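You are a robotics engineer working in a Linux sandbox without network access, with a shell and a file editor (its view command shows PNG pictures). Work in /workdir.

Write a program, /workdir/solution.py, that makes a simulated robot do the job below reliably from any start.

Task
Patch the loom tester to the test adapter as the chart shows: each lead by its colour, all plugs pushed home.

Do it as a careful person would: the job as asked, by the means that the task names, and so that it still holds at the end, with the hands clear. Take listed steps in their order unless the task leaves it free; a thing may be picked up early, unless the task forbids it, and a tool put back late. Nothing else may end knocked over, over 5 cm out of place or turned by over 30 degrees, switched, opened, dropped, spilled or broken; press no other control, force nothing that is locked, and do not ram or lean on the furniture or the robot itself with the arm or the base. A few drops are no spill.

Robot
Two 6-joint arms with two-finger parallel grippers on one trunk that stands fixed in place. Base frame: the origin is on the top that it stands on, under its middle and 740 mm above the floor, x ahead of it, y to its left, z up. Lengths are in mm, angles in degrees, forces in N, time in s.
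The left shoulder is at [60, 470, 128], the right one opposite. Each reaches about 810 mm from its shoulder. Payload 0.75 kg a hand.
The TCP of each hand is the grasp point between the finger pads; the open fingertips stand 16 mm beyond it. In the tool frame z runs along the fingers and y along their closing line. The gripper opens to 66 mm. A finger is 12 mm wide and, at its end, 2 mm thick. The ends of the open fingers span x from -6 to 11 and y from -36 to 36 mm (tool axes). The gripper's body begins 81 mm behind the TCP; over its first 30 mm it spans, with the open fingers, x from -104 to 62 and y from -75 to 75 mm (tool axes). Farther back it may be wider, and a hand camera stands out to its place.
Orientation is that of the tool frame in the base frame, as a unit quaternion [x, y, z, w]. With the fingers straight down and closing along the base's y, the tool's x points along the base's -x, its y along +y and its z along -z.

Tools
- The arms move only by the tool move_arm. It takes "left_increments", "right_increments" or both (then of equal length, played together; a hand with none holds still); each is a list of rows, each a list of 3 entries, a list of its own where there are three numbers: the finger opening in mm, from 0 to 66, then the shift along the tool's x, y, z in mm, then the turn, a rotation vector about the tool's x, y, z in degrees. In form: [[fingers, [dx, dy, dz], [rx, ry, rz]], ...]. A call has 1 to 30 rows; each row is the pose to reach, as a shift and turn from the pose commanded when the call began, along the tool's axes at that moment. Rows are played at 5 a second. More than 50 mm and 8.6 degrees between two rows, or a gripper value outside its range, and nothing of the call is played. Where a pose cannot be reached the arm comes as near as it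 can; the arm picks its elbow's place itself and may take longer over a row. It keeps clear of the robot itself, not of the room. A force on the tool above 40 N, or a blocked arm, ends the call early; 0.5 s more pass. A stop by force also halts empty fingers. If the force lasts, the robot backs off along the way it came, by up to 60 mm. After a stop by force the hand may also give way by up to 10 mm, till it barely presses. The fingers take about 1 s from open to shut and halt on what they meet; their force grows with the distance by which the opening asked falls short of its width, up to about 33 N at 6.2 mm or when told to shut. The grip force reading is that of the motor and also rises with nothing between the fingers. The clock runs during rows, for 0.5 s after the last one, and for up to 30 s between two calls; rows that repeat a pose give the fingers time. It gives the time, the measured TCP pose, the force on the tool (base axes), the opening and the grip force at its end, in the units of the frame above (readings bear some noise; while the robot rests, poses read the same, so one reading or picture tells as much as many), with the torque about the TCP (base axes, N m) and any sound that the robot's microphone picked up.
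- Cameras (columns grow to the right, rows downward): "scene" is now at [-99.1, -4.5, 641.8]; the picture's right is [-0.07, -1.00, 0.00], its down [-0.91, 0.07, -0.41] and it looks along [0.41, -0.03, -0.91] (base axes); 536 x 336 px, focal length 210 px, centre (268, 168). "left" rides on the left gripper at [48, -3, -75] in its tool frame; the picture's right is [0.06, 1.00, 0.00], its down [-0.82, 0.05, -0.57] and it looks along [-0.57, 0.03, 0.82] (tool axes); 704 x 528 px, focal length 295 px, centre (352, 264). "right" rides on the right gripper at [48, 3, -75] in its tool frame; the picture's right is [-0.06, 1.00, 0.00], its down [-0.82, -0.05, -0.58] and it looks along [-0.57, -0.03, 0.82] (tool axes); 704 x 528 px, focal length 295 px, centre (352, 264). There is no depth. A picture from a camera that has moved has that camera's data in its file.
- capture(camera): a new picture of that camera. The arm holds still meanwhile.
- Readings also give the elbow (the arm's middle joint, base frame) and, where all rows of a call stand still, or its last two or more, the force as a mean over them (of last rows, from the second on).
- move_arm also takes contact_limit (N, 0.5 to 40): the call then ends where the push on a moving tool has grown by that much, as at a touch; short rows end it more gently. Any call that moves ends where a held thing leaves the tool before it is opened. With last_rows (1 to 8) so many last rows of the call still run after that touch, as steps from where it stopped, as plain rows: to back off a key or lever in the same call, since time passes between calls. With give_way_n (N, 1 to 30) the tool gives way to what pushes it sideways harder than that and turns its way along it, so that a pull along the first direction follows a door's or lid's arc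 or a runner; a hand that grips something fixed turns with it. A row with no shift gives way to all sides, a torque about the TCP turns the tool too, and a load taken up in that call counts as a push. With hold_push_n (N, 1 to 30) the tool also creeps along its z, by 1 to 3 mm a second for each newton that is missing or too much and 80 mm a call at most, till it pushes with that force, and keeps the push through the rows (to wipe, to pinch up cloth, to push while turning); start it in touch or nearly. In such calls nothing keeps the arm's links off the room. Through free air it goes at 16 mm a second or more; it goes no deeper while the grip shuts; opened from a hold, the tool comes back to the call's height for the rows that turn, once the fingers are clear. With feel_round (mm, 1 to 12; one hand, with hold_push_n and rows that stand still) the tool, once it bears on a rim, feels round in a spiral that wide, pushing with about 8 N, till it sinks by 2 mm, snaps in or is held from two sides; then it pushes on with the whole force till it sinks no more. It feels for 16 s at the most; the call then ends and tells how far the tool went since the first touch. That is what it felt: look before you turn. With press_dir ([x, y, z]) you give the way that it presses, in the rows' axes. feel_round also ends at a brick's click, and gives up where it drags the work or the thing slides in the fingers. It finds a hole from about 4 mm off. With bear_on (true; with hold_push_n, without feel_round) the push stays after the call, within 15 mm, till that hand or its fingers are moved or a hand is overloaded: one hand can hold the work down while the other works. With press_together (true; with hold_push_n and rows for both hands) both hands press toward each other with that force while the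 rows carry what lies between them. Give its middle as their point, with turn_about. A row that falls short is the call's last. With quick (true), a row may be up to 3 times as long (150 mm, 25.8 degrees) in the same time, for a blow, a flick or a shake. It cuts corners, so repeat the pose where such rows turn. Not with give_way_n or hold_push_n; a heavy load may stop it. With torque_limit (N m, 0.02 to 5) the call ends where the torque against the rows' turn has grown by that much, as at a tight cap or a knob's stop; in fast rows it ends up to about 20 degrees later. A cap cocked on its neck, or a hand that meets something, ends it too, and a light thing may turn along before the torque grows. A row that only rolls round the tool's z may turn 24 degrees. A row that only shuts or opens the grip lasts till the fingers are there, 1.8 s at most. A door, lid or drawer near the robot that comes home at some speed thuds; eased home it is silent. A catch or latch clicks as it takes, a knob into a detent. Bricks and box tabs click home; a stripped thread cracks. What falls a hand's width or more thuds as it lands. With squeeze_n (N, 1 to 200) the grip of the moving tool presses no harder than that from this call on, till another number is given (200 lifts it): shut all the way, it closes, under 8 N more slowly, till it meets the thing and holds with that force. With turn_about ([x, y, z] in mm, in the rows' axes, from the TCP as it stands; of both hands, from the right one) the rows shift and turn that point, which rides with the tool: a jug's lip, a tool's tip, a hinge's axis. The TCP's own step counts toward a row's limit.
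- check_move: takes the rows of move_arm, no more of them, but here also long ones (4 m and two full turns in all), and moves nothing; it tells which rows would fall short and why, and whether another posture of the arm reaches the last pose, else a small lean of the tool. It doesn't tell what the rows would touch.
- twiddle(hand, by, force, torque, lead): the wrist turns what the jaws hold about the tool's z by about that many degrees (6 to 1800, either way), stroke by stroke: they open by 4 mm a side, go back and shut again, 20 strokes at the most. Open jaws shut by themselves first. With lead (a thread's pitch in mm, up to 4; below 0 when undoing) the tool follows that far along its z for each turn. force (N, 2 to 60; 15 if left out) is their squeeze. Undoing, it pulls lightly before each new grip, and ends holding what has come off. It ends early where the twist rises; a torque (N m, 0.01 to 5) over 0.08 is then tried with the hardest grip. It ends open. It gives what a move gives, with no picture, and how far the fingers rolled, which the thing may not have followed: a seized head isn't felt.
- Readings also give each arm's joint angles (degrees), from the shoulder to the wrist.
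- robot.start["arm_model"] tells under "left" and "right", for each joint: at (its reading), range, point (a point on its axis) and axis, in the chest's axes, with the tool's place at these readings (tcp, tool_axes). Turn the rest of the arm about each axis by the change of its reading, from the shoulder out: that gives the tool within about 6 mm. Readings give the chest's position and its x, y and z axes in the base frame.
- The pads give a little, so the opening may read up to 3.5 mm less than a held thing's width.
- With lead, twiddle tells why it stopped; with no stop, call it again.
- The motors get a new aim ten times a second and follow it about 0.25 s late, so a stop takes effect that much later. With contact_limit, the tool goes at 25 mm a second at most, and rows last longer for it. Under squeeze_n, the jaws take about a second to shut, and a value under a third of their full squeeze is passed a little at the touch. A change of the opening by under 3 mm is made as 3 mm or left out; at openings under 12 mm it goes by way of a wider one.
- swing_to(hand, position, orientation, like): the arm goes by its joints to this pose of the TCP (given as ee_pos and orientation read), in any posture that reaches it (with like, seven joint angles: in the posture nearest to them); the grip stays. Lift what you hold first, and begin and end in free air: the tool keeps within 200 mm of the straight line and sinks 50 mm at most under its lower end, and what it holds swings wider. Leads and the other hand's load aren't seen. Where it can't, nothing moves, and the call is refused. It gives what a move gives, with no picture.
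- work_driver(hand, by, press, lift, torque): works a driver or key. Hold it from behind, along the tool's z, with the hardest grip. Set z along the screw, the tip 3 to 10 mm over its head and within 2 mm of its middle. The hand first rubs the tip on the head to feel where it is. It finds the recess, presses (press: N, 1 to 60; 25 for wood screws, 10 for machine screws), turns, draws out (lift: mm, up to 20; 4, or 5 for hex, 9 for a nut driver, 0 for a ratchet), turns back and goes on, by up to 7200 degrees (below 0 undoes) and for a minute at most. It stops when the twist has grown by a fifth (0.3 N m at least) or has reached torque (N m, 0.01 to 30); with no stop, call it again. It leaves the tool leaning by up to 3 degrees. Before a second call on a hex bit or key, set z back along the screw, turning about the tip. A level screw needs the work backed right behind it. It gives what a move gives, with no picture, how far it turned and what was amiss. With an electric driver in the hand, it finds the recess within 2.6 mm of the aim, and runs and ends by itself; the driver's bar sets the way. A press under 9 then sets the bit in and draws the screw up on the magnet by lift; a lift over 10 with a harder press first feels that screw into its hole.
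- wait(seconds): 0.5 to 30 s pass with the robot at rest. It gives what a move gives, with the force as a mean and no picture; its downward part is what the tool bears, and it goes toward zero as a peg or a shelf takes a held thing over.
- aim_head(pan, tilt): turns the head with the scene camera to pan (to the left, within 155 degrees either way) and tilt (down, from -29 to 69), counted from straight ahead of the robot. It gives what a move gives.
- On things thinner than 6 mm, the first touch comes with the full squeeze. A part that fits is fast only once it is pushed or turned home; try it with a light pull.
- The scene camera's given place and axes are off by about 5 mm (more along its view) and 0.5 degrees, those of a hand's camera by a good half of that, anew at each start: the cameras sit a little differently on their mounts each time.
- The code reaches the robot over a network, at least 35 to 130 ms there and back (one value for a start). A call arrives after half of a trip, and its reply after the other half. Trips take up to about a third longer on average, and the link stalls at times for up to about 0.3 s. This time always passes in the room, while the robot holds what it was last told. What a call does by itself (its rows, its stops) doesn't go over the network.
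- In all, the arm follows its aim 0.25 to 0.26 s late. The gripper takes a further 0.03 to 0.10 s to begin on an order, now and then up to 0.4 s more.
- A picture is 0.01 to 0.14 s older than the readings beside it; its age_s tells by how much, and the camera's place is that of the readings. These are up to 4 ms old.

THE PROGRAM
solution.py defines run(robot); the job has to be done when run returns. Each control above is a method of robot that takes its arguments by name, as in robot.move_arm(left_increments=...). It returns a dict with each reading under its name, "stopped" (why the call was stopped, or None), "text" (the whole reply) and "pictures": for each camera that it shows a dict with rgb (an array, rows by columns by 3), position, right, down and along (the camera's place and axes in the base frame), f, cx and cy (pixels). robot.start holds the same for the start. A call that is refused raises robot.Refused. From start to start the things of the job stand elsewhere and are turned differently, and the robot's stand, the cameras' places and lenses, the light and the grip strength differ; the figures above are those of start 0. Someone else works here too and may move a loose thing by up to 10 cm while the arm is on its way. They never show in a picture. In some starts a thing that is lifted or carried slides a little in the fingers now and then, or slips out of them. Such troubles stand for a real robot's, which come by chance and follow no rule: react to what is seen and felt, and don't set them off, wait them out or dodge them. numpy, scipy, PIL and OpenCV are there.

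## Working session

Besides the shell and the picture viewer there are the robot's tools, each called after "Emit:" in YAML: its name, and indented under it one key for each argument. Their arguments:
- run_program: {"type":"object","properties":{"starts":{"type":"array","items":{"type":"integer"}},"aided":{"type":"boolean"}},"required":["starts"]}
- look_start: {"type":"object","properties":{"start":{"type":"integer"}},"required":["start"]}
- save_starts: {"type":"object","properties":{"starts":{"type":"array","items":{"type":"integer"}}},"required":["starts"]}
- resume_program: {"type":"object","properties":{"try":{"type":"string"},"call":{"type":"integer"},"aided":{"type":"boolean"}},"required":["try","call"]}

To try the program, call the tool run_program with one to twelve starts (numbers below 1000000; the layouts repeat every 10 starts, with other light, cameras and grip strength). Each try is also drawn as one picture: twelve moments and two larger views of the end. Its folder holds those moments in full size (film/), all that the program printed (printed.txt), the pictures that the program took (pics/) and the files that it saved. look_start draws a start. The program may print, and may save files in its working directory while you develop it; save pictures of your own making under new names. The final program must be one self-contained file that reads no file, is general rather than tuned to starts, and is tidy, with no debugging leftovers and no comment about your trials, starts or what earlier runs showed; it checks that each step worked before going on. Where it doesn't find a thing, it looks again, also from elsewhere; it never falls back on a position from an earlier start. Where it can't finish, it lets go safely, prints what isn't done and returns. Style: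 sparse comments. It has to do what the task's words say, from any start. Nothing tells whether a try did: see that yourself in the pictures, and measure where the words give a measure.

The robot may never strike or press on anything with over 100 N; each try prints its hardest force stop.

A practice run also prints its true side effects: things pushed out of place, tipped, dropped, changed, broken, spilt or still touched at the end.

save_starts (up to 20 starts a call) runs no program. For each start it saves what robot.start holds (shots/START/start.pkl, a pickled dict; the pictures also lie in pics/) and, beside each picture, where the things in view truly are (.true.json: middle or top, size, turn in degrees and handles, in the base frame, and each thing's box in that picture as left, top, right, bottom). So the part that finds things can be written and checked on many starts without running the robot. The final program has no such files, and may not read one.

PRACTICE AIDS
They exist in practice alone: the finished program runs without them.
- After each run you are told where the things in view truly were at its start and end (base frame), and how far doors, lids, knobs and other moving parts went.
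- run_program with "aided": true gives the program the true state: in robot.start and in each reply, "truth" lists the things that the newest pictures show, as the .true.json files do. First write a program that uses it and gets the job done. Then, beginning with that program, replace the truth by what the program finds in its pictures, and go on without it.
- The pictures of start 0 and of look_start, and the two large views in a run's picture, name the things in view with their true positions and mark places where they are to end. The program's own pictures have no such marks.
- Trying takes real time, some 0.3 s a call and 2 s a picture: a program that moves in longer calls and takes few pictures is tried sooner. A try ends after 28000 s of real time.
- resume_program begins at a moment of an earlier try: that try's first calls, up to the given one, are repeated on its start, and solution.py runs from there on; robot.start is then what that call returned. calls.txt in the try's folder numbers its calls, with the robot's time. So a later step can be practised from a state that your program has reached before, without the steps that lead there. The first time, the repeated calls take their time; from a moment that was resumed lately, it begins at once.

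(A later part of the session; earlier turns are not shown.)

```bash
cd /workdir/src; cat p3_chart.py p4_arm.py
```

```text
# ---------------------------------------------------------------- labels and chart

def glyph_vector(ink):
    """The largest mark in a patch, stretched to a standard size."""
    count, labels, stats, _ = cv2.connectedComponentsWithStats((ink > 0.5).astype('u1'))
    if count < 2:
        return np.zeros(16 * 20)
    x, y, w, h, _ = stats[1 + stats[1:, 4].argmax()]
    patch = cv2.resize(ink[y:y + h, x:x + w].astype('f4'), (16, 20), interpolation=cv2.INTER_AREA)
    patch = cv2.GaussianBlur(patch, (0, 0), 0.8)
    return unit((patch - patch.mean()).ravel())


def glyph_templates():
    strokes = {
        'A': ['0,14 5,0 10,14', '2,10 8,10'],
        'B': ['0,7 7,7 10,9 10,12 7,14 0,14 0,0 7,0 9,2 9,5 6,7'],
        'C': ['10,3 8,1 5,0 2,1 0,5 0,9 2,13 5,14 8,13 10,11'],
        'D': ['0,0 5,0 8,1 10,5 10,9 8,13 5,14 0,14 0,0'],
        'E': ['10,0 0,0 0,14 10,14', '0,7 9,7'],
        '1': ['1,2 5,0 5,14', '1,14 9,14'],
        '2': ['0,3 2,0 6,0 8,2 8,5 0,12 0,14 8,14'],
        '3': ['0,2 2,0 6,0 8,2 8,5 4,7 8,8 8,12 6,14 2,14 0,12'],
        '4': ['7,14 7,0 6,0 0,9 0,10 9,10'],
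        '5': ['8,0 1,0 0,7 3,5 6,5 8,8 8,11 6,14 2,14 0,12']}
    templates = {}
    for name, lines in strokes.items():
        canvas = np.zeros((90, 70), 'u1')
        lines = [np.int32([p.split(',') for p in line.split()]) * 5 + 10 for line in lines]
        cv2.polylines(canvas, lines, False, 1, 11)
        templates[name] = glyph_vector(canvas)
    return templates


TEMPLATES = glyph_templates()


def read_glyphs(patches):
    """Five different letters or five different digits, and how well the worst one matches."""
    vectors = []
    for patch in patches:
        contrast = np.abs(patch - np.median(np.r_[patch[:, 0], patch[:, -1]]))
        vectors.append(glyph_vector(contrast / (np.percentile(contrast, 97) + 1e-6)))
    readings = []
    for names in (LETTERS, DIGITS):
        match = np.array(vectors) @ np.array([TEMPLATES[n] for n in names]).T
        rows, picks = linear_sum_assignment(-match)
        readings.append((match[rows, picks].min(), ''.join(names[k] for k in picks)))
    return max(readings)[::-1]


def read_socket_labels(view, box):
    area = grid(np.arange(40, 10, -0.5), np.arange(-17, 17, 0.5), 0)[..., ::-1]
    return read_glyphs([sample(view.img[..., 0], view.px(on(box, area + s))) for s in SOCKETS])


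def glyph_columns(view):
    """Centres of dark marks on a light ground that stand five above one another."""
    value = cv2.resize(view.img.mean(2), None, fx=2, fy=2, interpolation=cv2.INTER_CUBIC)
    ground = cv2.morphologyEx(cv2.GaussianBlur(value, (0, 0), 2), cv2.MORPH_CLOSE, np.ones((21, 21), 'u1'))
    columns = []
    for level in (0.65, 0.55, 0.45, 0.75):
        stats = cv2.connectedComponentsWithStats((value < level * ground).astype('u1'))[2][1:] / 2
        w, h = stats[:, 2], stats[:, 3]
        stats = stats[(h > 7) & (h < 45) & (w > 0.3 * h) & (w < 1.5 * h)]
        centres, h = stats[:, :2] + stats[:, 2:4] / 2 - 0.5, stats[:, 3]
        for chain in chains(centres, lambda i, j, s: (2.1 < s[1] / (h[i] + h[j]) < 3.4
                                                      and abs(s[0]) < 0.6 * s[1]), 0.07):
            if h[chain].max() < 1.6 * h[chain].min() and all(np.abs(c - centres[chain]).max() > 3 for c in columns):
                columns.append(centres[chain])
    return columns


def read_chart(view):
    """For each colour its two socket labels, or None where the chart is not plain to see."""
    rows = np.arange(5.0)
    best, best_score = None, 0.55
    for left, right in itertools.permutations(glyph_columns(view), 2):
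        span, height = right - left, np.linalg.norm(left[4] - left[0] + right[4] - right[0]) / 2
        if not (height < span[2, 0] < 3.5 * height and abs(span[2, 1]) < 0.5 * span[2, 0]):
            continue
        width = np.linalg.norm(span[2]) / height * 4
        H = cv2.findHomography(np.r_[np.c_[0 * rows, rows], np.c_[0 * rows + width, rows]], np.r_[left, right])[0]
        if H is None:
            continue

        def flat(x0, x1, y0, y1):
            cells = grid(np.arange(y0, y1, 0.025), np.arange(x0, x1, 0.025), 0)[..., 1::-1]
            return sample(view.img, cv2.perspectiveTransform(np.ascontiguousarray(cells), H))

        (first, score1), (second, score2) = (
            read_glyphs([flat(x - 0.65, x + 0.65, y - 0.5, y + 0.5).mean(2) for y in rows]) for x in (0, width))
        white = np.percentile(flat(0, width, 0, 4), 85, axis=(0, 1))
        bars = [colour_masks(flat(1, width - 1, y - 0.2, y + 0.2), white, dark=0.48) for y in rows]
        share = np.array([[bar[c].mean() for c in COLOURS] for bar in bars])
        picks = linear_sum_assignment(-share)[1]
        plain = share[range(5), picks].min() > 0.08 and (first[0] in LETTERS) != (second[0] in LETTERS)
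        if plain and min(score1, score2) > best_score:
            best_score = min(score1, score2)
            best = {COLOURS[c]: (first[k], second[k]) for k, c in enumerate(picks)}
    return best


# ---------------------------------------------------------------- arm

JOINTS = [0, 1, 3, 4, 5, 6]
# Where a joint comes to rest against its command, after turning up and after turning down.
FRICTION_LAG = np.array([[-0.2, 0, 0, -0.3, -0.5, -0.1], [0.2, 1.7, 0.7, 0, -0.1, 0.3]])
STIFFNESS = np.array([140.0, 250, 300, 85, 70, 15])  # N m per radian
WIDE = 66.0


class Trouble(Exception):
    """A step did not work; it may be tried again."""


class Stopped(Trouble):
    """The robot ended a move early."""


class Arm:
    """Moves by joint angles, allowing for their calibrated offsets and their friction."""

    def __init__(self, robot, hand):
        self.robot, self.hand, self.side = robot, hand, 1 if hand == 'left' else -1
        model, chest = robot.start['arm_model'][hand], np.array(robot.start['chest position'])
        self.home, self.limits = np.array(model['at'])[JOINTS], np.array(model['range'])[JOINTS]
        self.pivots, self.axes = np.array(model['point'])[JOINTS] + chest, unit(model['axis'])[JOINTS]
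        self.home_pose = pose(model['tcp'] + chest, Rotation.from_matrix(np.transpose(model['tool_axes'])).as_matrix())
        self.offset, self.lag, self.opening = np.zeros(6), FRICTION_LAG.copy(), WIDE
        self.snapped = False
        self.read(robot.start)
        self.aim = self.q.copy()
        self.given_mount = inverse(self.fk(self.q)) @ View(robot.start['pictures'][hand]).T
        self.mount = self.given_mount

    def fk(self, q, jacobian=False):
        T, axes, pivots = np.eye(4), [], []
        turns = Rotation.from_rotvec(np.radians(q - self.home)[:, None] * self.axes).as_matrix()
        for axis, pivot, R in zip(self.axes, self.pivots, turns):
            axes.append(T[:3, :3] @ axis)
            pivots.append(on(T, pivot))
            T = T @ pose(pivot - R @ pivot, R)
        T = T @ self.home_pose
        if not jacobian:
            return T
        return T, np.vstack([np.radians(np.cross(axes, T[:3, 3] - pivots)).T, np.transpose(axes)])

    def ik(self, T, q):
        for _ in range(60):
            now, J = self.fk(q, True)
            error = difference(now, T)
            if np.abs(error).max() < 1e-3:
                break
            d = np.linalg.solve(J.T @ J + 1e-3 * np.eye(6), J.T @ error)
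            q = q + d * min(1, 20 / (np.abs(d).max() + 1e-9))
        return q

    def solve(self, T, q):
        return self.ik(T, q + self.offset) - self.offset

    def reaches(self, T):
        q = self.solve(T, self.q)
        return (np.abs(difference(self.fk(q + self.offset), T)).max() < 0.1
                and (q > self.limits[:, 0] + 3).all() and (q < self.limits[:, 1] - 3).all())

    @property
    def T(self):
        return self.fk(self.q + self.offset)

    def read(self, reply):
        get = lambda name: np.array(reply[f'{self.hand}_{name}'])
        self.q = self.ik(pose(get('ee_pos'), Rotation.from_quat(get('orientation')).as_matrix()),
                         get('joint angles')[JOINTS])
        self.force, self.width = np.linalg.norm(get('contact_force')), float(get('gripper_width'))
        self.snapped |= bool(re.search('heard.*snap', reply['text']))

    def look(self):
        view = View(self.robot.capture(camera=self.hand)['pictures'][self.hand])
        view.q = self.q = self.ik(view.T @ inverse(self.given_mount), self.q)
        view.T = self.T @ self.mount
        return view

    def swing(self, T):
        """An absolute move in free air; after it the commanded pose is known exactly."""
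        aim = self.solve(T, self.q) - FRICTION_LAG.mean(0)
        C = self.fk(aim)
        reply = self.robot.swing_to(hand=self.hand, position=C[:3, 3].tolist(),
                                    orientation=Rotation.from_matrix(C[:3, :3]).as_quat().tolist(),
                                    like=np.insert(aim, 2, 0).tolist())
        self.aim, self.lag = aim, FRICTION_LAG.copy()
        self.read(reply)

    def rows(self, aims):
        back = inverse(self.fk(self.aim))
        return {f'{self.hand}_increments': [[self.opening, D[:3, 3].tolist(), rotvec(D[:3, :3]).tolist()]
                                            for D in (back @ self.fk(q) for q in aims)]}

    def play(self, stations):
        aims = [self.aim]
        for q in stations:
            d = difference(self.fk(aims[-1]), self.fk(q))
            n = int(max(np.linalg.norm(d[:3]) / 46, np.linalg.norm(d[3:]) / 7.8)) + 1
            aims.extend(np.linspace(aims[-1], q, n + 1)[1:])
        for i in range(1, len(aims), 30):
            reply = self.robot.move_arm(**self.rows(aims[i:i + 30]))
            self.read(reply)
            self.aim = aims[i:i + 30][-1]
            if reply['stopped']:
                self.aim = self.q.copy()
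                raise Stopped(f'the {self.hand} arm was {reply["stopped"]}')

    def allowed(self, goals):
        """Whether the robot's guard against itself lets the arm reach these poses in turn."""
        aims, q = [], self.q
        for T in goals:
            q = self.solve(T, q)
            aims.append(q - FRICTION_LAG.mean(0))
        return not re.search(r'short: row \d', self.robot.check_move(**self.rows(aims))['text'])

    def path(self, goals, step):
        """Joint angles along straight lines through the goals, or None where a joint's range ends."""
        path, A = [self.q], self.T
        for B in goals:
            d = difference(A, B)
            n = int(max(np.linalg.norm(d[:3]) / step, np.linalg.norm(d[3:]) / 6)) + 1
            for i in range(n):
                path.append(self.solve(nudge(A, d * (i + 1) / n), path[-1]))
            A = B
        path = np.array(path[1:])
        return path if ((path > self.limits[:, 0] - 1) & (path < self.limits[:, 1] + 1)).all() else None

    def go(self, *goals, step=40.0, learn=True):
        path = self.path(goals, step)
        if path is None:
            halfway = (self.T[:3, 3] + goals[0][:3, 3]) / 2
            path = self.path((pose(halfway, tool(-55 * self.side, 25)), *goals), step)
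        if path is None:
            raise Trouble(f'the {self.hand} arm cannot turn that way')
        start, turned_at, way, aims = self.q, self.q.copy(), np.zeros(6), []
        for q in path:
            turning = np.abs(q - turned_at) > 0.06
            way[turning], turned_at[turning] = np.sign(q - turned_at)[turning], q[turning]
            aims.append(q - np.where(way > 0, self.lag[0], np.where(way < 0, self.lag[1], self.lag.mean(0))))
        self.play([*aims, aims[-1]])
        if learn:
            for j in np.flatnonzero(way * ((np.abs(self.q - start) > 0.12) | (np.abs(self.q - path[-1]) > 0.1))):
                k = int(way[j] < 0)
                self.lag[k, j] += 0.6 * np.clip(self.q[j] - self.aim[j] - self.lag[k, j], -1.5, 1.5)

    def settle(self, T, tolerance=0.6, step=12.0):
        for _ in range(5):
            self.go(T, step=step)
            error = np.linalg.norm(self.T[:3, 3] - T[:3, 3])
            if error < tolerance:
                break
        note('settle', _, error) #D
        if error > 4:
            raise Trouble(f'the {self.hand} arm does not get to its place')

    def press(self, goals, point, force):
        """Pass through these poses while the soft joints exert a force at a point of the tool."""
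        aims, before = [], self.q
        for T in goals:
            q = self.solve(T, before)
            J = self.fk(q + self.offset, True)[1]
            torque = (np.degrees(force @ J[:3]) + np.cross(T[:3, :3] @ point, force) @ J[3:]) / 1000
            way = ramp(q - before, -0.03, 0.03)
            aims += 2 * [q + np.degrees(torque / STIFFNESS) - way * self.lag[0] - (1 - way) * self.lag[1]]
            before = q
        self.play([(self.aim + aims[0]) / 2, *aims, aims[-1]])

    def travel(self, T):
        self.go(T, learn=False)

    def fingers(self, opening):
        rows = 2 + int(abs(opening - self.width) / 13)
        self.opening = opening
        self.play([self.aim] * rows)

    def grips(self, width):
        return width - 1.7 < self.width < width + 1.2

    def relax(self):
        self.go(self.T, learn=False)


# ---------------------------------------------------------------- calibration

FINGER_CORNERS = np.array([[9, -33, 15.8], [-0.9, -33, 15.8], [9, 33, 15.8], [-0.9, 33, 15.8]])
PLUG_ENDS = np.outer([PIN_TIP, -PIN_TIP], X)


def lying_plugs(view, low, high, colours):
    """Plugs on the table as (colour, frame, merit); a merit over 1.8 is a sure find."""
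    found = []
    for colour, F, score in find_plugs(view, low, high, colours):
        F, quality = fit_plug(view, F, (4, 4, 1, 8, 1.5))
        found.append((colour, F, score + quality))
    return found


def finger_corners(arm, views):
    """Pixels of the open fingertips' corners: what stays dark in all the views."""
    light = np.percentile([(v.img / v.table_grey()).mean(2) for v in views], 80, axis=0).astype('f4')
    corners = []
    for side in (-1, 1):
        origin = np.round(views[0].px(np.array([1.0, 33 * side, 16]), arm.given_mount)).astype(int) - 45
        part = cv2.resize(light[origin[1]:origin[1] + 90, origin[0]:origin[0] + 90], None,
                          fx=4, fy=4, interpolation=cv2.INTER_CUBIC)
        dark = cv2.morphologyEx((part < 0.58).astype('u1'), cv2.MORPH_OPEN, np.ones((3, 3), 'u1'))
        count, labels, stats, _ = cv2.connectedComponentsWithStats(dark)
        if count < 2:
            raise Trouble('the fingertips are not seen')
        points = (np.argwhere(labels == 1 + stats[1:, 4].argmax())[:, ::-1] + 0.5) / 4 - 0.5 + origin
        for direction in ([-0.5 * side, -0.86], [-side, 0.1]):
            reach = points @ direction
            corners.append(points[reach > reach.max() - 0.4].mean(0))
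    return np.array(corners)


def calibrate(arm, views):
    """Fit joint offsets, camera mount and box to the rings, plugs and fingertips seen; gives the box."""
    rows = [v for v in views if v.row is not None]
    if not rows:
        raise Trouble(f'no row of sockets is seen by the {arm.hand} hand')
    row = rows[0].hit(rows[0].row, SOCKET_HEIGHT * Z)
    tracks = {}
    for i, view in enumerate(views):
        for colour, F, ends in view.plugs:
            tracks.setdefault((colour, F[1, 3] > 0), []).append((i, F, ends))
    tracks = [t for t in tracks.values() if len(t) > 1]
    corners = finger_corners(arm, views)
    sigma = [1.0, 1.2, 1.2, 3, 2, 3, 4, 4, 4, 0.35, 0.35, 0.35]

    def residual(x):
        mount = nudge(arm.given_mount, x[6:12])
        cameras = [arm.fk(v.q + x[:6]) @ mount for v in views]
        sockets = on(box_frame(*x[12:15]), SOCKETS)
        out = [x[:12] / sigma, (views[0].px(FINGER_CORNERS, mount) - corners) / 0.6]
        out += [(v.px(sockets, T) - v.row) / 0.8 for v, T in zip(views, cameras) if v.row is not None]
        for track, (px, py, yaw) in zip(tracks, x[15:].reshape(-1, 3)):
            points = on(pose([px, py, RADIUS], rot(Z, yaw)), PLUG_ENDS)
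            out += [(views[i].px(points, cameras[i]) - ends) / 1.2 for i, _, ends in track]
        return np.concatenate([np.ravel(o) for o in out])

    start = np.r_[arm.offset, np.zeros(6), row[2, :2], heading(frame(row[2], row[4] - row[0])) - 90,
                  np.ravel([[*t[0][1][:2, 3], heading(t[0][1])] for t in tracks])]
    fit = least_squares(residual, start, loss='soft_l1', x_scale='jac', max_nfev=40)
    fit = least_squares(residual, fit.x, loss='cauchy', f_scale=2, x_scale='jac', max_nfev=20)
    arm.offset, arm.mount = fit.x[:6], nudge(arm.given_mount, fit.x[6:12])
    for view in views:
        view.T = arm.fk(view.q + arm.offset) @ arm.mount
    note('calib', fit.x[:15], len(rows), [len(t) for t in tracks], np.median(np.abs(fit.fun)), np.sort(np.abs(fit.fun))[-4:], fit.fun[12:20]) #D
    return box_frame(*fit.x[12:15])
```

```bash
cd /workdir/src; cat p5_grasp.py
```

```text
# ---------------------------------------------------------------- grasp planning

PAD = np.array([3.0, 0, 13])
BODY_WIDTH, PIN_WIDTH = 11.4, 2.8
CABLE_LENGTH = 540.0
MAP_CELL, MAP_HALF = 0.5, 230.0


def block(low, high):
    axes = [np.linspace(a, b, int((b - a) / 13) + 2) for a, b in zip(low, high)]
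    return np.array([p for p in itertools.product(*axes) if np.any(np.equal(p, low) | np.equal(p, high))])


HAND_BODY = np.vstack([block((-20, -75, -111), (20, 75, -81)), block((35, -13, -95), (62, 13, -64)),
                       block((-104, -24, -135), (-30, 24, -81)), block((-30, -30, -180), (30, 30, -111))])


def finger_points(opening, heights=(0, 8, 16, 26, 36, 48, 62, 80)):
    return np.array([(x, side * (opening / 2 + 2 + min(0.5 * h, 25)), 16 - h)
                     for h in heights for side in (-1, 1)
                     for x in np.linspace(max(-1.5 - 0.45 * h, -28), min(9.5 + 0.35 * h, 28), 5)])


class Grasp:
    """A way to take a lying plug: along is the place on its axis, floor the fingertips' height."""

    def __init__(self, pitch, roll, skew, along, opening, floor):
        self.pitch, self.roll, self.skew = pitch, roll, skew
        self.along, self.opening, self.floor = along, opening, floor
        self.width = BODY_WIDTH if along < BODY_FRONT else PIN_WIDTH
        self.for_plugging = pitch >= 25 and -10 <= along <= 1 and abs(skew) < 90
        self.cost = (20 * (not self.for_plugging) + (floor > 0) * (12 if self.for_plugging else 5)
                     + 0.15 * abs(roll) + 0.3 * abs(along + 3) + 1.5 * (pitch == 25) + 0.3 * min(abs(skew), 20)
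                     + {20: 0.7, 17: 2, 10: 2}.get(opening, 0))

    def pose(self, F, opening=None):
        """The tool pose, and the shift by which it rises 1 mm with the plug between the fingers."""
        R = tool(heading(F) - 180 + self.skew, self.pitch, self.roll)
        up = Z - R[2, 1] * R[:, 1]
        up /= up[2]
        T = pose(np.r_[on(F, self.along * X)[:2], RADIUS] - R @ PAD, R)
        lowest = on(T, finger_points(opening or self.opening, (0,)))[:, 2].min()
        return moved(T, up * (self.floor - lowest)), up

    def held(self, F):
        """The plug's frame in the tool's, once the fingers have shut."""
        T, up = self.pose(F, self.width)
        sinking = -1.0 if self.floor else 0.25 + 0.04 * abs(self.roll)
        centre = np.r_[on(F, self.along * X)[:2], RADIUS] - sinking * up
        axis = unit(np.cross(Z, T[:3, 1]))
        axis *= np.sign(axis @ F[:3, 0])
        return inverse(T) @ frame(centre - self.along * axis, axis, up)


ROLLS = (0, 8, -8, 15, -15, 22, -22, 29, -29)
GRASPS = [Grasp(*g) for g in itertools.product(
    (30, 25, 10, 0), ROLLS, (0, 8, -8, 16, -16, 180), (-3, 1, -7, -10, 7, -14), (24, 20, 17), (0, 3.5))
    if g[4] >= 17 + 0.37 * (abs(g[2]) % 180) and not (g[5] and g[1])]
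GRASPS += [Grasp(pitch, roll, skew, along, opening, 0) for pitch, skew, along in ((0, 0, 26), (25, 180, 22))
           for roll in ROLLS for opening in (14, 10)]


class Clutter:
    """What lies around a plug, mapped on the table in the plug's frame."""

    def __init__(self, view, F, colour):
        steps = np.arange(-MAP_HALF, MAP_HALF, MAP_CELL)
        self.frame = pose([*F[:2, 3], 2], rot(Z, heading(F)))
        uv = view.px(on(self.frame, grid(steps, steps, 0)))
        masks = view.masks(dark=0.25)
        other = sample(np.max([masks[c] for c in COLOURS if c != colour], 0), uv)
        own = sample(masks[colour], uv)
        own[np.ix_(steps < 16, np.abs(steps) < 9)] = 0
        taken = (np.maximum(other, own) > 0.5) | ~view.inside(uv)
        taken[np.ix_((steps > 12) & (steps < 32), np.abs(steps) < 4)] = False
        self.sums = cv2.integral(taken.astype('u1'))

    def area(self, x0, x1, y0, y1):
        a, b, c, d = (int((min(max(v, -MAP_HALF), MAP_HALF) + MAP_HALF) / MAP_CELL) for v in (x0, x1, y0, y1))
        return (self.sums[b, d] - self.sums[a, d] - self.sums[b, c] + self.sums[a, c]) * MAP_CELL ** 2

    def under_fingers(self, grasp):
        x0, x1, y = grasp.along - 9, grasp.along + 8, grasp.opening / 2 + 2
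        across, inner, outer = (self.area(x0, x1, -w, w) for w in (5.5, y, y + 2))
        if grasp.floor:
            return across + 0.1 * inner
        return 1.5 * inner + 0.4 * (outer - inner)


class Panel:
    """One box with its sockets, and the arm that serves it."""

    def __init__(self, arm):
        self.arm, self.box, self.labels = arm, None, ''
        self.socket = {}
        self.lying = {}
        self.seated, self.home, self.unseen = set(), set(), set()
        self.aim_offset = np.zeros(3)

    def pending(self):
        return [c for c in COLOURS if c not in self.seated]

    def free_sockets(self):
        return [self.socket[c] for c in self.pending()]

    def clearance(self, points):
        p = on(inverse(self.box), points)
        d = np.abs(p - [-70, 0, 2]) - [70, 106, 47]
        gaps = [np.linalg.norm(np.maximum(d, 0), axis=-1) + np.minimum(d.max(-1), 0)]
        for colour in self.seated:
            d = p - SOCKETS[self.socket[colour]]
            d[..., 0] -= np.clip(d[..., 0], 0, 55)
            gaps.append(np.linalg.norm(d, axis=-1) - RADIUS)
        gaps.append(self.from_base(points) - np.interp(points[..., 2], (20, 80), (100, 72)))
        return min(g.min() for g in gaps)

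    def from_base(self, points):
        return np.linalg.norm(points[..., :2] - self.arm.pivots[0, :2], axis=-1)

    def covers(self, colour, point):
        """Whether this plug, once it is in, lies over that point or arches its lead round it."""
        out, across, _ = on(inverse(self.box), point) - SOCKETS[self.socket[colour]]
        return (out < 70 and abs(across) < 55) or (out < 125 and self.arm.side * across < 25)

    def blockers(self, colour):
        return [c for c in self.pending()
                if c != colour and c in self.lying and self.covers(colour, self.lying[c][:3, 3])]

    def overreach(self, colour):
        """How far a plug that lies too near the arm's own base has to be drawn in by its lead."""
        F = self.lying.get(colour)
        if F is None or self.from_base(F[:3, 3]) > 185:
            return 0
        excess = abs(F[1, 3]) - 335
        return excess + 15 if excess > 5 else 0

    def plan_grasp(self, F, clutter, failed, to_move):
        """The best grasp, and whether the hand passes close by something hard."""
        def first_cost(g):
            alike = sum(g.for_plugging == f.for_plugging for f in failed)
            same = sum((g.along, g.floor) == (f.along, f.floor) for f in failed)
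            return (g.cost + clutter.under_fingers(g) + 9 * alike + 6 * same
                    + 20 * (to_move and g.for_plugging))

        fingers = {w: finger_points(w) for w in {g.opening for g in GRASPS}}
        best, best_cost, keep_out, refused = None, np.inf, 0, set()
        for cost, i in sorted((first_cost(g), i) for i, g in enumerate(GRASPS)):
            if cost >= best_cost:
                break
            grasp = GRASPS[i]
            lean = grasp.pitch, grasp.roll, grasp.skew
            T, up = grasp.pose(F)
            rise = np.outer((0, 15, 30, 55), up)[:, None]
            room = min(self.clearance(on(T, fingers[grasp.opening]) + rise) + 4,
                       self.clearance(on(T, HAND_BODY) + rise),
                       self.clearance(on(T @ grasp.held(F), PLUG_ENDS)) + 5)
            cost += 0.3 * np.clip(14 - room, 0, 6) + 8 * max(8 - room, 0)
            distance = self.from_base(on(T, -60 * Z))
            if cost >= best_cost or room < 1 or distance < keep_out or lean in refused or not self.arm.reaches(T):
                continue
            if not self.arm.allowed([moved(T, up * h) for h in (95, 45, 20, -2)]):
                refused.add(lean)
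                keep_out = distance + 3 if distance < 230 else keep_out
                continue
            best, best_cost = (grasp, room < 11), cost
            best_room = room #D
        if best is None:
            raise Trouble('there is no room to take the plug')
        note('grasp', vars(best[0]), best_cost, best_room, clutter.under_fingers(best[0])) #D
        return best

    def free_place(self, colour, clutter, pull, anchor):
        """The shift that takes a plug to a clear spot nearby, or so far outward, within its lead's reach."""
        options = []
        for dx, dy in itertools.product(range(-90, 126, 5), (pull, pull + 15) if pull else range(-40, 101, 20)):
            shift = np.array([dx, self.arm.side * dy, 0])
            place = clutter.frame[:3, 3] + shift
            along, aside, _ = shift @ clutter.frame[:3, :3]
            out, across, _ = on(inverse(self.box), place)
            cost = (0.2 * abs(dx) + 0.4 * abs(dy) + 40 * (np.hypot(dx, dy) < 10)
                    + 0.3 * clutter.area(along - 20, along + 14, aside - 15, aside + 15)
                    + 0.03 * clutter.area(along - 32, along + 32, aside - 22, aside + 22)
                    + 2 * max(85 - out, 0) * ramp(abs(across), 190, 130) + 2 * max(out - 185, 0)
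                    + 2 * max(200 - self.from_base(place), 0)
                    + 25 * sum(self.covers(c, place) for c in COLOURS if c != colour))
            if anchor is not None:
                cost += 2 * max(np.linalg.norm(place - anchor) + 30 - CABLE_LENGTH, 0)
            options.append((cost, *shift))
        note('place', min(options)[:3]) #D
        return np.array(min(options)[1:])
```

```bash
cd /workdir/src; cat p6_job.py
```

```text
# ---------------------------------------------------------------- the job

SAFE_HEIGHT = 115.0
CLEAR_HEIGHT = 170.0
CARRY_HEIGHT = 75.0
PIN_LENGTH = PIN_TIP - BODY_FRONT


def facing(box, socket, gap):
    """Frame of a plug whose pin ends this far in front of a socket."""
    return frame(on(box, SOCKETS[socket] + (PIN_TIP + gap) * X), -box[:3, 0])


def rise(arm):
    T = arm.T
    if T[2, 3] < SAFE_HEIGHT - 10:
        up = Z - T[2, 1] * T[:3, 1]
        arm.go(moved(T, up / up[2] * (SAFE_HEIGHT - T[2, 3])), step=25, learn=False)


def view_from(arm, x, y, z, yaw, pitch):
    """A picture with the fingers open; y and yaw are mirrored for the right arm."""
    arm.opening = WIDE
    arm.travel(pose([x, arm.side * y, z], tool(arm.side * yaw, pitch)))
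    if arm.width < WIDE - 2:
        arm.fingers(WIDE)
    return arm.look()


def parking(arm):
    return pose([280, arm.side * 330, 200], tool(-45 * arm.side, 30))


def table_area(arm, view):
    y = view.T[1, 3]
    return (80, y - 260), (370, y + 260)


SURVEY = ((225, 200, 170, 0, 35), (270, 280, 170, 0, 30), (250, 250, 150, -90, 30),
          (280, 360, 130, -90, 30), (230, 300, 115, -90, 30))
MORE_SURVEY = ((260, 120, 190, 0, 35), (310, 200, 190, 0, 30), (200, 140, 160, -60, 25), (290, 140, 150, -90, 20),
               (250, 380, 190, -45, 25))


def set_up(panel):
    """Calibrate the arm, find its box and read the labels."""
    arm, views = panel.arm, []

    def add(*place):
        view = view_from(arm, *place)
        view.row = find_socket_row(view)
        view.plugs = []
        for colour, F, score in find_plugs(view, *table_area(arm, view), COLOURS):
            if score > 1.13:
                F, quality = fit_plug(view, F, (5, 5, 25, 10, 4))
                if quality > 0.65:
                    view.plugs.append((colour, F, view.px(on(F, PLUG_ENDS))))
        views.append(view)

    for place in SURVEY:
        add(*place)
    for place in MORE_SURVEY:
        if all(v.row is None for v in views):
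            add(*place)
    box = calibrate(arm, views)
    for out, aside, height, pitch in ((120, 20, 110, 50), (80, -20, 80, 30), (110, 0, 130, 35), (100, 10, 100, 40)):
        if sum(v.row is not None for v in views) < 3:
            x, y, _ = on(box, [out, arm.side * aside, 0])
            add(x, arm.side * y, height, arm.side * heading(box), pitch)
    rise(arm)
    panel.box = calibrate(arm, views)
    panel.labels, match = max((read_socket_labels(v, panel.box) for v in views if v.row is not None),
                              key=lambda reading: reading[1])
    note('labels', panel.labels, match) #D
    if match < 0.55:
        raise Trouble(f'the labels of the {arm.hand} box cannot be read')
    for view in views:
        note_plugs(panel, view)


def chart_links(panels):
    for x, y, z, yaw, pitch in ((270, 100, 250, 15, 76), (250, 200, 260, 25, 74), (270, 20, 260, 5, 76),
                                (240, 150, 320, 15, 66), (300, 280, 280, 35, 76)):
        for panel in panels:
            arm = panel.arm
            try:
                arm.swing(pose([x, arm.side * y, z], tool(arm.side * yaw, pitch)))
            except arm.robot.Refused:
                continue
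            arm.fingers(WIDE)
            links = read_chart(arm.look())
            arm.swing(parking(arm))
            if links:
                return links
    raise Trouble('the chart cannot be read')


def note_plugs(panel, view, sought=None, area=None):
    """Update where the loose plugs of this side lie; gives the merit of each one seen."""
    merits = {}
    for colour, F, merit in lying_plugs(view, *(area or table_area(panel.arm, view)), panel.pending()):
        if merit > merits.get(colour, 1.35 if colour == sought else 1.8) and panel.arm.side * F[1, 3] > -40:
            panel.lying[colour], merits[colour] = F, merit
    note('plugs', {c: (*panel.lying[c][:2, 3], heading(panel.lying[c]), m) for c, m in merits.items()}) #D
    return merits


def search(panel, colour):
    doubtful = []
    for place in SURVEY + MORE_SURVEY:
        view = view_from(panel.arm, *place)
        merit = note_plugs(panel, view, colour).get(colour, 0)
        if merit > 1.7:
            return
        if merit:
            doubtful.append((merit, panel.lying[colour]))
    if not doubtful:
        panel.lying.pop(colour, None)
        panel.unseen.add(colour)
        raise Trouble(f'the {colour} plug is not found')
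    panel.lying[colour] = max(doubtful, key=lambda d: d[0])[1]


def hover(panel, colour):
    """Look straight down on a loose plug; gives that view."""
    arm = panel.arm
    for attempt in range(5):
        if colour not in panel.lying:
            search(panel, colour)
        F = panel.lying[colour]
        yaw = (arm.side * (heading(F) - 180) + 200) % 360 - 200
        yaw -= 180 * (yaw > 90)
        x, y, _ = F[:3, 3] + 15 * rot(Z, arm.side * yaw)[:, 0]
        view = view_from(arm, x, arm.side * y, SAFE_HEIGHT, yaw, 25)
        seen = note_plugs(panel, view, colour, (F[:2, 3] - 130, F[:2, 3] + 130))
        if colour not in seen:
            del panel.lying[colour]
            continue
        d = difference(F, panel.lying[colour])
        if np.linalg.norm(d[:2]) < 20 and abs(d[5]) < 30:
            return view
    raise Trouble(f'the {colour} plug is not seen from close by')


def take(panel, colour, grasp, tight):
    """Shut the fingers on a lying plug; gives its frame in the tool's, and the way up."""
    arm, F = panel.arm, panel.lying[colour]
    T, up = grasp.pose(F)
    arm.opening = grasp.opening
    arm.go(moved(T, up * 95))
    arm.settle(moved(T, up * 20), tolerance=1.5, step=5 if tight else 15)
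    near, quality = fit_plug(arm.look(), F, (3, 3, 1, 4, 1.5), reaches=(8, 5, 3, 2))
    note('near', difference(F, near), quality) #D
    if quality < 0.35 or np.linalg.norm(near[:2, 3] - F[:2, 3]) > 6:
        raise Trouble(f'the {colour} plug is not where it was')
    T, up = grasp.pose(near)
    arm.settle(moved(T, up * 7), tolerance=0.8, step=3 if tight else 6)
    arm.go(T, step=3, learn=False)
    note('down', difference(T, arm.T)) #D
    arm.opening = grasp.width + 2.6
    T = grasp.pose(near, grasp.width)[0]
    arm.go(moved(T, -1.5 * up * (grasp.floor == 0)), learn=False)
    arm.fingers(0.0)
    arm.fingers(0.0)
    note('shut', difference(T, arm.T), arm.width) #D
    if not arm.grips(grasp.width):
        raise Trouble(f'the fingers did not shut on the {colour} plug alone')
    return grasp.held(near), up


def check_grip(arm):
    if not arm.grips(BODY_WIDTH):
        raise Trouble('the plug has slipped from the fingers')


def withdraw(arm, height):
    """Draw the fingers back along themselves, so that no lead stays hooked on them."""
    T = moved(arm.T, 8 * Z)
    for z in np.arange(height, T[2, 3], -25):
        back = moved(T, T[:3, 2] * (z - T[2, 3]) / T[2, 2])
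        if arm.reaches(back):
            arm.go(T, back, step=20, learn=False)
            break
    rise(arm)


def let_go(arm, height):
    arm.relax()
    arm.fingers(20.0)
    withdraw(arm, height)


def move_aside(panel, colour, shift, up):
    """Shift a plug low over the table, or high where a seated lead is in the way."""
    arm, T, start = panel.arm, panel.arm.T, panel.lying[colour][:3, 3]
    crossing = any(panel.covers(c, start + k * shift) for c in panel.seated for k in (0, 0.5, 1))
    height = CARRY_HEIGHT - RADIUS if crossing else 14
    arm.go(moved(T, height * up), moved(T, shift + height * Z), moved(T, shift + Z), step=10, learn=False)
    let_go(arm, CLEAR_HEIGHT)
    panel.lying[colour] = moved(panel.lying[colour], shift)


def put_down(panel, colour, held):
    """Lay a held plug on the table, well in front of the box."""
    arm = panel.arm
    plug = arm.T @ held
    out, across, _ = on(inverse(panel.box), plug[:3, 3])
    shift = panel.box[:3, 0] * max(120 - out, 0)
    arm.go(moved(arm.T, panel.box[:3, 0] * max(50 - out, 0)), step=10, learn=False)
    for turn in (60, 30, 0):
        place = pose(np.r_[(plug[:3, 3] + shift)[:2], RADIUS], rot(Z, 180 - turn * arm.side))
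        T = place @ inverse(held)
        if arm.reaches(T) and arm.reaches(moved(T, 60 * Z)):
            break
    T = moved(T, Z * (3 - min(on(T, np.vstack([finger_points(12), HAND_BODY]))[:, 2].min(), 0)))
    arm.go(moved(arm.T, 25 * Z), moved(T, 60 * Z), T, step=15, learn=False)
    let_go(arm, CLEAR_HEIGHT)
    panel.lying[colour] = place


def plug_in_hand(arm, view, held):
    """Where the held plug really is. It is taken to have slid or tipped only where that fits clearly better."""
    F = arm.T @ held
    pad = on(inverse(held), PAD)[0]

    def fit(along, tilt, sigma):
        start = shift_plug(frame(F[:3, 3], F[:3, 0]), np.array([along, 0, -9 * np.radians(tilt), 0, tilt]))
        return fit_plug(view, start, sigma, reaches=(6, 4, 2, 2), hidden=(pad - along - 8, pad - along + 7))

    best, quality = fit(0, 0, (2, 1, 0.1, 2, 0.3))
    note('inhand', inverse(F)[:3] @ best[:, 3], difference(F, best)[3:], quality) #D
    if quality < 0.8:
        slides = (0,) if quality > 0.55 else (0, -5, 5, -10, 10)
        other, other_quality = max((fit(along, tilt, (2, 1, 1, 2, 6)) for along in slides for tilt in (0, -10, 10, -18, 18)),
                                   key=lambda result: result[1])
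        tipped = abs(other[2, 0] - F[2, 0]) > np.radians(7)
        if other_quality > quality + (0.08 if tipped else 0.18):
            best, quality = other, other_quality
            note('inhand wide', inverse(F)[:3] @ best[:, 3], difference(F, best)[3:], quality) #D
    if quality < 0.4:
        raise Trouble('the plug is not seen in the fingers')
    return inverse(arm.T) @ best


def line_up(panel, colour, held):
    """Bring the pin in front of its socket by eye; gives the box and the plug as seen from there."""
    arm, box, socket = panel.arm, panel.box, panel.socket[colour]
    free = [k for k in panel.free_sockets() if abs(k - socket) <= 2]
    for _ in range(4):
        goal = facing(box, socket, 17) @ inverse(held)
        arm.settle(goal, tolerance=1.5)
        check_grip(arm)
        view = arm.look()
        held = plug_in_hand(arm, view, held)
        pitch = np.degrees(np.arctan2(held[2, 0], held[0, 0]))
        if not (13 < pitch < 46 and -15 < on(inverse(held), PAD)[0] < 5):
            raise Trouble('the plug sits badly in the fingers')
        seen, share = fit_box(view, panel.box, free)
        note('rings', difference(panel.box, seen), on(seen, SOCKETS[socket]) - on(panel.box, SOCKETS[socket]), share, 'pitch', pitch) #D
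        if share.max() > 0.4:
            box = seen
        d = difference(goal, facing(box, socket, 17) @ inverse(held))
        if np.linalg.norm(d[:3]) < 4 and np.linalg.norm(d[3:]) < 4:
            break
    return box, held


def pin_place(arm, box, socket, held):
    """The pin's tip from the mouth of the socket; x is below zero inside it."""
    return on(inverse(box) @ arm.T @ held, PIN_TIP * X) - SOCKETS[socket]


def enter(arm, box, socket, held):
    """Slide the pin in gently; whether it found the hole."""
    for depth in (5, 9, 12):
        arm.go(facing(box, socket, -depth) @ inverse(held), step=4, learn=False)
        tip = pin_place(arm, box, socket, held)
        note('enter', depth, tip, arm.force) #D
        if arm.snapped or tip[0] < -4.5:
            return True
        if depth >= 9 and tip[0] > -1.5:
            break
    return False


def push(arm, box, socket, held):
    """Push along the pin with growing force, twisting it to and fro; whether the plug snapped in."""
    for force in (6, 10, 11, 12, 13, 15, 17, 19, 21, 21):
        gap, past_catch = pin_place(arm, box, socket, held)[0], arm.snapped
        if not past_catch and (arm.force > 35 or gap < -PIN_LENGTH - 4):
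            break
        goals = [facing(box, socket, gap - 1) @ pose(0, rot(X, twist)) @ inverse(held)
                 for twist in ((7, -7, 0) if force > 6 or past_catch else (0,))]
        try:
            arm.press(goals, held[:3, 3], -(13 if past_catch else force) * box[:3, 0])
        except Stopped:
            break
        note('push', force, pin_place(arm, box, socket, held), difference(goals[-1], arm.T)[3:], STATE['F'][arm.hand], arm.snapped and not past_catch) #D
        if past_catch:
            break
    return arm.snapped


def plug_in(panel, colour, held):
    """Find the socket's hole with the pin, and push the plug in; whether it snapped."""
    arm, socket = panel.arm, panel.socket[colour]
    arm.snapped = False
    for aside, lift in ((0, 0), (0, 2.5), (0, -2.5), (2, 1), (-2, 1), (0, 5), (0, -5), (2, -2), (-2, -2)):
        box, held = line_up(panel, colour, held)
        aimed = moved(box, box[:3, :3] @ (panel.aim_offset + [0, aside, lift]))
        arm.settle(facing(aimed, socket, 4) @ inverse(held), step=6)
        check_grip(arm)
        note('aimed', aside, lift, (arm.T @ held)[:3, 3]) #D
        if enter(arm, aimed, socket, held):
            found = np.clip(pin_place(arm, box, socket, held), -1, 1) * [0, 1, 1]
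            panel.aim_offset += 0.6 * (found - panel.aim_offset)
            return push(arm, box, socket, held)
        arm.go(facing(aimed, socket, 6) @ inverse(held), step=6, learn=False)
    raise Trouble(f'the {colour} plug does not find its socket')


def standing_out(panel, view, colour):
    """How far a plug stands out of its socket, or None where it is not there."""
    socket, mask = panel.socket[colour], view.masks()[colour]
    fits = [fit_plug(view, facing(panel.box, socket, out - PIN_LENGTH), (3, 1.5, 1.5, 3, 3),
                     reaches=(4, 3, 2, 2), hidden=(10, 40)) for out in (0, 4, 8, 12)]
    F, quality = max(fits, key=lambda fit: fit[1])
    body = on(F, grid(np.arange(-16, 10.0), np.arange(-3, 3.1), 4))
    share = sample(mask, view.px(body)).mean()
    out = on(inverse(panel.box), F[:3, 3]) - SOCKETS[socket] - BODY_FRONT * X
    note('seat', colour, out, quality, share) #D
    return out[0] if quality > 0.4 and share > 0.4 and abs(out[1]) < 5 else None


def inspect(panel, colour):
    """Look at a socket from above, from several places if the plug is not seen in it."""
    arm = panel.arm
    for out, aside in ((75, 0), (95, 20), (60, -20)):
        x, y, _ = on(panel.box, SOCKETS[panel.socket[colour]] + [out, aside, 0])
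        view = view_from(arm, x, arm.side * y, SAFE_HEIGHT, arm.side * heading(panel.box), 30)
        gap = standing_out(panel, view, colour)
        if gap is not None:
            break
    note_plugs(panel, view)
    return gap


def push_again(panel, colour, gap):
    """Take a plug that stands out of its socket by the back of its body and push it home."""
    arm, socket = panel.arm, panel.socket[colour]
    F = facing(panel.box, socket, gap - PIN_LENGTH)
    lying = moved(F, (RADIUS - F[2, 3]) * Z)
    held = Grasp(30, 0, 0, -10, 20, 0).held(lying)
    T = F @ inverse(held)
    arm.opening = 20.0
    arm.go(moved(T, 55 * Z))
    arm.settle(moved(T, 12 * Z))
    arm.settle(T, step=5)
    arm.fingers(0.0)
    arm.fingers(0.0)
    check_grip(arm)
    arm.snapped = False
    snapped = push(arm, panel.box, socket, held)
    let_go(arm, SAFE_HEIGHT)
    return snapped


def confirm(panel, colour, snapped):
    """See that a plug is home, and push it again where it is not."""
    panel.home.discard(colour)
    for pushes in range(4):
        gap = inspect(panel, colour)
        if gap is None:
            panel.seated.remove(colour)
            raise Trouble('it is not in its socket')
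        if (snapped or pushes) and gap < 1.8:
            panel.home.add(colour)
            return
        if pushes < 3:
            snapped = push_again(panel, colour, max(gap, 0))
    raise Trouble('it does not go home')


def carry(panel, colour, held, up, pull):
    """Lift a plug, draw its lead outward by pull, and bring it above its socket."""
    arm, outward = panel.arm, panel.box[:3, 0]
    lifted = moved(arm.T, up * (CARRY_HEIGHT - RADIUS))
    out = on(inverse(panel.box), (lifted @ held)[:3, 3])[0]
    clear = moved(lifted, outward * max((110 if pull else 60) - out, 0))
    arm.go(lifted, clear, moved(clear, arm.side * pull * Y), step=15, learn=False)
    check_grip(arm)
    above = moved(facing(panel.box, panel.socket[colour], 30), (CARRY_HEIGHT - SOCKET_HEIGHT) * Z)
    arm.go(above @ inverse(held), step=25)
    check_grip(arm)


def handle(panel, other, colour, failed, to_move):
    """One go at a loose plug: plug it in, or else lay it where it is easier to take."""
    arm = panel.arm
    view = hover(panel, colour)
    arm.swing(arm.T)
    F = panel.lying[colour]
    clutter = Clutter(view, F, colour)
    grasp, tight = panel.plan_grasp(F, clutter, failed, to_move)
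    pull = min(other.overreach(colour), max(380 - abs(F[1, 3]), 0))
    if to_move and colour in other.lying:
        pull = max(pull, min(CABLE_LENGTH / 2 + 25 - abs(F[1, 3]), 150))
    failed.append(grasp)
    held, up = take(panel, colour, grasp, tight)
    if pull:
        other.lying[colour] = moved(other.lying[colour], arm.side * pull * Y)
    if to_move or not grasp.for_plugging:
        anchor = on(other.box, SOCKETS[other.socket[colour]] + 70 * X) if colour in other.seated else None
        move_aside(panel, colour, panel.free_place(colour, clutter, pull, anchor), up)
        failed.clear()
        return
    try:
        carry(panel, colour, held, up, pull)
        snapped = plug_in(panel, colour, held)
    except Trouble:
        if arm.width > PIN_WIDTH:
            put_down(panel, colour, held)
        else:
            del panel.lying[colour]
        raise
    del panel.lying[colour]
    panel.seated.add(colour)
    let_go(arm, SAFE_HEIGHT)
    confirm(panel, colour, snapped)


def urgency(panel, other, colour):
    """Cost of plugging this end next: it should neither bury loose plugs nor drag its other end."""
    if colour not in panel.lying:
        return 60 if colour in panel.unseen else -70
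    socket = on(panel.box, SOCKETS[panel.socket[colour]])
    out, across, _ = on(inverse(panel.box), panel.lying[colour][:3, 3])
    cost = 100 * len(panel.blockers(colour)) + out / 20 - 30 * (out < 70 and abs(across) < 160)
    cost += 8 * sum(abs(F[1, 3]) < abs(socket[1]) + 20 for c, F in panel.lying.items() if c != colour)
    if colour not in other.seated:
        cost += 150 * (panel.overreach(colour) > 0)
    if colour in other.seated:
        cost -= 20
    elif colour in other.lying:
        span = np.linalg.norm(on(other.lying[colour], -PIN_TIP * X) - socket - 70 * panel.box[:3, 0])
        cost += max(span + 60 - CABLE_LENGTH, 0) / 5
    return cost


def recover(arm):
    try:
        arm.opening = min(arm.width + 7, WIDE)
        arm.play([arm.aim] * 3)
        withdraw(arm, CLEAR_HEIGHT)
        arm.swing(arm.T)
    except Exception as trouble:
        print(trouble)


def patch(panels):
    tries = {(p, c): 0 for p in panels for c in COLOURS}
    failed = {key: [] for key in tries}
    checks, active = 0, None
    while True:
        options = [(urgency(p, o, c) + 12 * tries[p, c], i, c) for i, (p, o) in enumerate((panels, panels[::-1]))
                   for c in p.pending() if tries[p, c] < 10]
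        note('options', sorted(options)[:4]) #D
        if not options:
            checks += 1
            if checks > 3 or final_check(panels):
                return
            continue
        _, i, colour = min(options)
        panel, other = panels[i], panels[1 - i]
        blockers = [c for c in panel.blockers(colour) if colour in panel.lying and tries[panel, c] < 4]
        colour = blockers[0] if blockers else colour
        tries[panel, colour] += 1
        note('=== next', panel.arm.hand, colour, blockers, other.overreach(colour)) #D
        try:
            if active not in (None, panel):
                active.arm.travel(parking(active.arm))
            active = panel
            if colour in panel.lying:
                handle(panel, other, colour, failed[panel, colour], bool(blockers))
            else:
                hover(panel, colour)
        except Exception as trouble:
            print(f'{colour} plug, {panel.arm.hand} side: {trouble}')
            isinstance(trouble, Trouble) or print(traceback.format_exc()) #D
            recover(panel.arm)


def final_check(panels):
    """Whether all plugs that went in are still home."""
    good = True
    for panel in panels:
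        panel.arm.travel(parking(panel.arm))
    for panel in panels:
        for colour in sorted(panel.seated, key=panel.socket.get):
            try:
                confirm(panel, colour, colour in panel.home)
            except Exception as trouble:
                print(f'{colour} plug, {panel.arm.hand} side: {trouble}')
                recover(panel.arm)
                good = False
        panel.arm.travel(parking(panel.arm))
    return good


def run(robot):
    panels = [Panel(Arm(robot, hand)) for hand in ('left', 'right')]
    try:
        for panel in panels:
            panel.arm.swing(parking(panel.arm))
        links = chart_links(panels)
        print('Chart:', ', '.join(f'{a} {colour} {b}' for colour, (a, b) in links.items()))
        for panel in panels:
            set_up(panel)
            panel.arm.travel(parking(panel.arm))
            panel.socket = {c: panel.labels.index(name) for c in COLOURS for name in links[c] if name in panel.labels}
        if set(panels[0].labels) == set(panels[1].labels):
            raise Trouble('the tester and the adapter cannot be told apart')
        patch(panels)
    except Exception as trouble:
        print('Giving up:', trouble)
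        print(traceback.format_exc()) #D
        for panel in panels:
            recover(panel.arm)
    missing = [f'{colour} ({panel.arm.hand} box)' for panel in panels for colour in COLOURS
               if colour not in panel.home]
    print('Not plugged in: ' + ', '.join(missing) if missing else 'All ten plugs are home.')
```

```bash
cd /workdir; ls; ls -d */024* tries/024* runs/024* 2>/dev/null; cat src/dbg.py; cat dev/ld.py; cat dev/dig.py | head -60
```

```text
dev
explore1.py
pics
runs
shots
solution.py
src
src_022
start0
runs/024_start30
runs/024_start30
runs/024_start31
runs/024_start31
runs/024_start32
runs/024_start32
runs/024_start33
runs/024_start33
runs/024_start34
runs/024_start34
runs/024_start35
runs/024_start35
runs/024_start36
runs/024_start36
runs/024_start37
runs/024_start37

import pickle, time, traceback
np.set_printoptions(suppress=True, linewidth=220, precision=1)
LOG = []; STATE = {'n': 0, 'truth': None, 't': 0}
def fmt(a):
    if isinstance(a, (float, np.floating)): return f'{a:.2f}'
    if isinstance(a, dict): return '{' + ' '.join(f'{k}:{fmt(v)}' for k, v in a.items()) + '}'
    if isinstance(a, (list, tuple)): return '(' + ' '.join(fmt(v) for v in a) + ')'
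    return str(a)
def note(*a):
    print(f'[{STATE["n"]}#{STATE.get("pic")}]', *map(fmt, a))
    if a[0] in ('aimed', 'inhand', 'near', 'shut') and STATE['truth'] and STATE.get('colour'):
        for t in STATE['truth']:
            if t['name'] == STATE['colour'] + ' plug' and t['centre'][1] * STATE['side'] > 0: print('      truth', t['centre'], t['tilt'])
    if a[0] == '=== next': STATE['colour'] = a[2]; STATE['side'] = 1 if a[1] == 'left' else -1
class Spy:
    def __init__(s, r): s._r = r; s.start = r.start; s.Refused = r.Refused
    def __getattr__(s, name):
        f = getattr(s._r, name)
        def call(**k):
            STATE['n'] += 1; STATE['pic'] = STATE.get('pic', -1) + (name == 'capture')
            r = f(**k)
            if r.get('truth'): STATE['truth'] = r['truth']
            if 'left_contact_force' in r: STATE['F'] = {h: np.array(r[h + '_contact_force']) for h in ('left', 'right')}
            STATE['t'] = r.get('time_s', STATE['t'])
            for l in r.get('text', '').split('\n'):
                if any(w in l for w in ('heard', 'short', 'stop', 'reach', 'clear')) and name != 'check_move' and 'so far' not in l: print(f'   [{STATE["n"]}] {name}:', l[:110])
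            return r
        return call
_look = Arm.look
def look(self):
    v = _look(self)
    LOG.append(dict(n=STATE['n'], hand=self.hand, who=traceback.extract_stack()[-2].name + '/' + traceback.extract_stack()[-3].name, T=v.T.copy(), q=v.q, tool=self.T, f=v.f, centre=v.centre, truth=STATE['truth'], colour=STATE.get('colour'), width=self.width))
    return v
Arm.look = look
def spy_on(name):
    f = globals()[name]
    def g(*a, **k):
        keep = [x.copy() if isinstance(x, np.ndarray) else x if isinstance(x, (str, int, float)) or isinstance(x, (list, tuple)) and all(isinstance(y, int) for y in x) else None for x in a]
        e = dict(fn=name, n=STATE['n'], args=keep); LOG.append(e)
        r = f(*a, **k); e['result'] = r
        return r
    globals()[name] = g
for _n in ('plug_in_hand', 'fit_box', 'push', 'calibrate'): spy_on(_n)
_run = run
def run(robot):
    t = time.process_time()
    try: _run(Spy(robot))
    except Exception: traceback.print_exc(); print(traceback.format_exc())
    pickle.dump(LOG, open('log.pkl', 'wb'))
    print('calls', STATE['n'], 'robot s', STATE['t'], 'cpu', round(time.process_time() - t))
    print(' ' * 2600)
import pickle,time,glob,json,sys,os
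from PIL import Image
def note(*a): pass
for f in sorted(glob.glob('/workdir/src/p[1-9]_*.py')): exec(open(f).read())
np.set_printoptions(suppress=True,linewidth=220,precision=2)
def rundir(r): return glob.glob(f'/workdir/runs/{r}*')[0]
def pics(r): return [f for f in sorted(glob.glob(rundir(r)+'/pics/*.png'),key=lambda f:int(os.path.basename(f).split('_')[0])) if not os.path.basename(f).startswith('000')]
def load(r):
    L=pickle.load(open(rundir(r)+'/log.pkl','rb')); P=iter(pics(r)); out=[]
    for e in L:
        if 'who' in e: e['file']=next(P)
    return L
def view(e):
    v=View.__new__(View); v.img=np.asarray(Image.open(e['file']).convert('RGB')).astype('f4'); v.f=e['f']; v.centre=e['centre']; v.T=e['T']; v.q=e['q']; return v
import sys,re,glob
for d in sys.argv[1:]:
  for f in sorted(glob.glob(f'/workdir/runs/{d}*/printed.txt')):
    out=[];cur=None
    def flush():
        if cur: out.append(cur)
    for l in open(f):
        l=l.rstrip()
        m=re.match(r'\[(\d+)#(\d+)\] (.*)',l)
        if m:
            b=m.group(3)
            if b.startswith('=== next'):
                flush(); w=b.split(); cur=f"{m.group(1)}:{w[2][0].upper()}{w[3][:3]}"+('*' if w[4]!='()' else '')+(f' pull{float(w[-1]):.0f}' if float(w[-1]) else ''); force=0
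            elif cur is None: continue
            elif b.startswith('grasp'):
                g=dict(re.findall(r'(\w+):([-\w.]+)',b)); 
                if float(g['cost'])>0: cur+=f" g({g['pitch']},{g['roll']},{g['skew']},{g['along']},{g['opening']}{',hi' if g['floor']!='0' else ''})"
            elif b.startswith('place'): cur+=' move('+','.join(b.strip(')').split()[2:])+')'
            elif b.startswith('aimed') and b.split()[1:3]!=['0','0']: cur+=' miss'
            elif b.startswith('push') and b.endswith('True'): cur+=' F'+b.split()[1]
            elif b.startswith('push 6') and ' F' in cur or b.startswith('push 6') and 'seat' in cur: cur+=' again'
            elif b.startswith('seat'):
                x=float(re.search(r'\[ *([-\d.]+)',b).group(1)); q=float(b.split()[-2]); sh=float(b.split()[-1])
                if abs(x)>1.5 or q<.6 or sh<.6: cur+=f' seat({x},{q},{sh})'
            elif b.startswith('inhand wide'): cur+=' wide'
            elif b.startswith('options ()'): flush(); cur='final'
        elif 'side:' in l and cur: cur+=' !!'+l.split('side: ')[1][:70]
        elif 'pop' in l and cur: cur+=' POP'
        elif 'heard' in l and 'snap' not in l and cur: cur+=' '+l.split('heard: ')[1]
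        elif 'stopped in' in l and cur: cur+=' STOP'
        elif l.startswith(('All ten','Not plugged','Giving','calls','Traceback')): flush(); cur=None; out.append(l)
    print(f.split('/')[-2],' | '.join(out))
```

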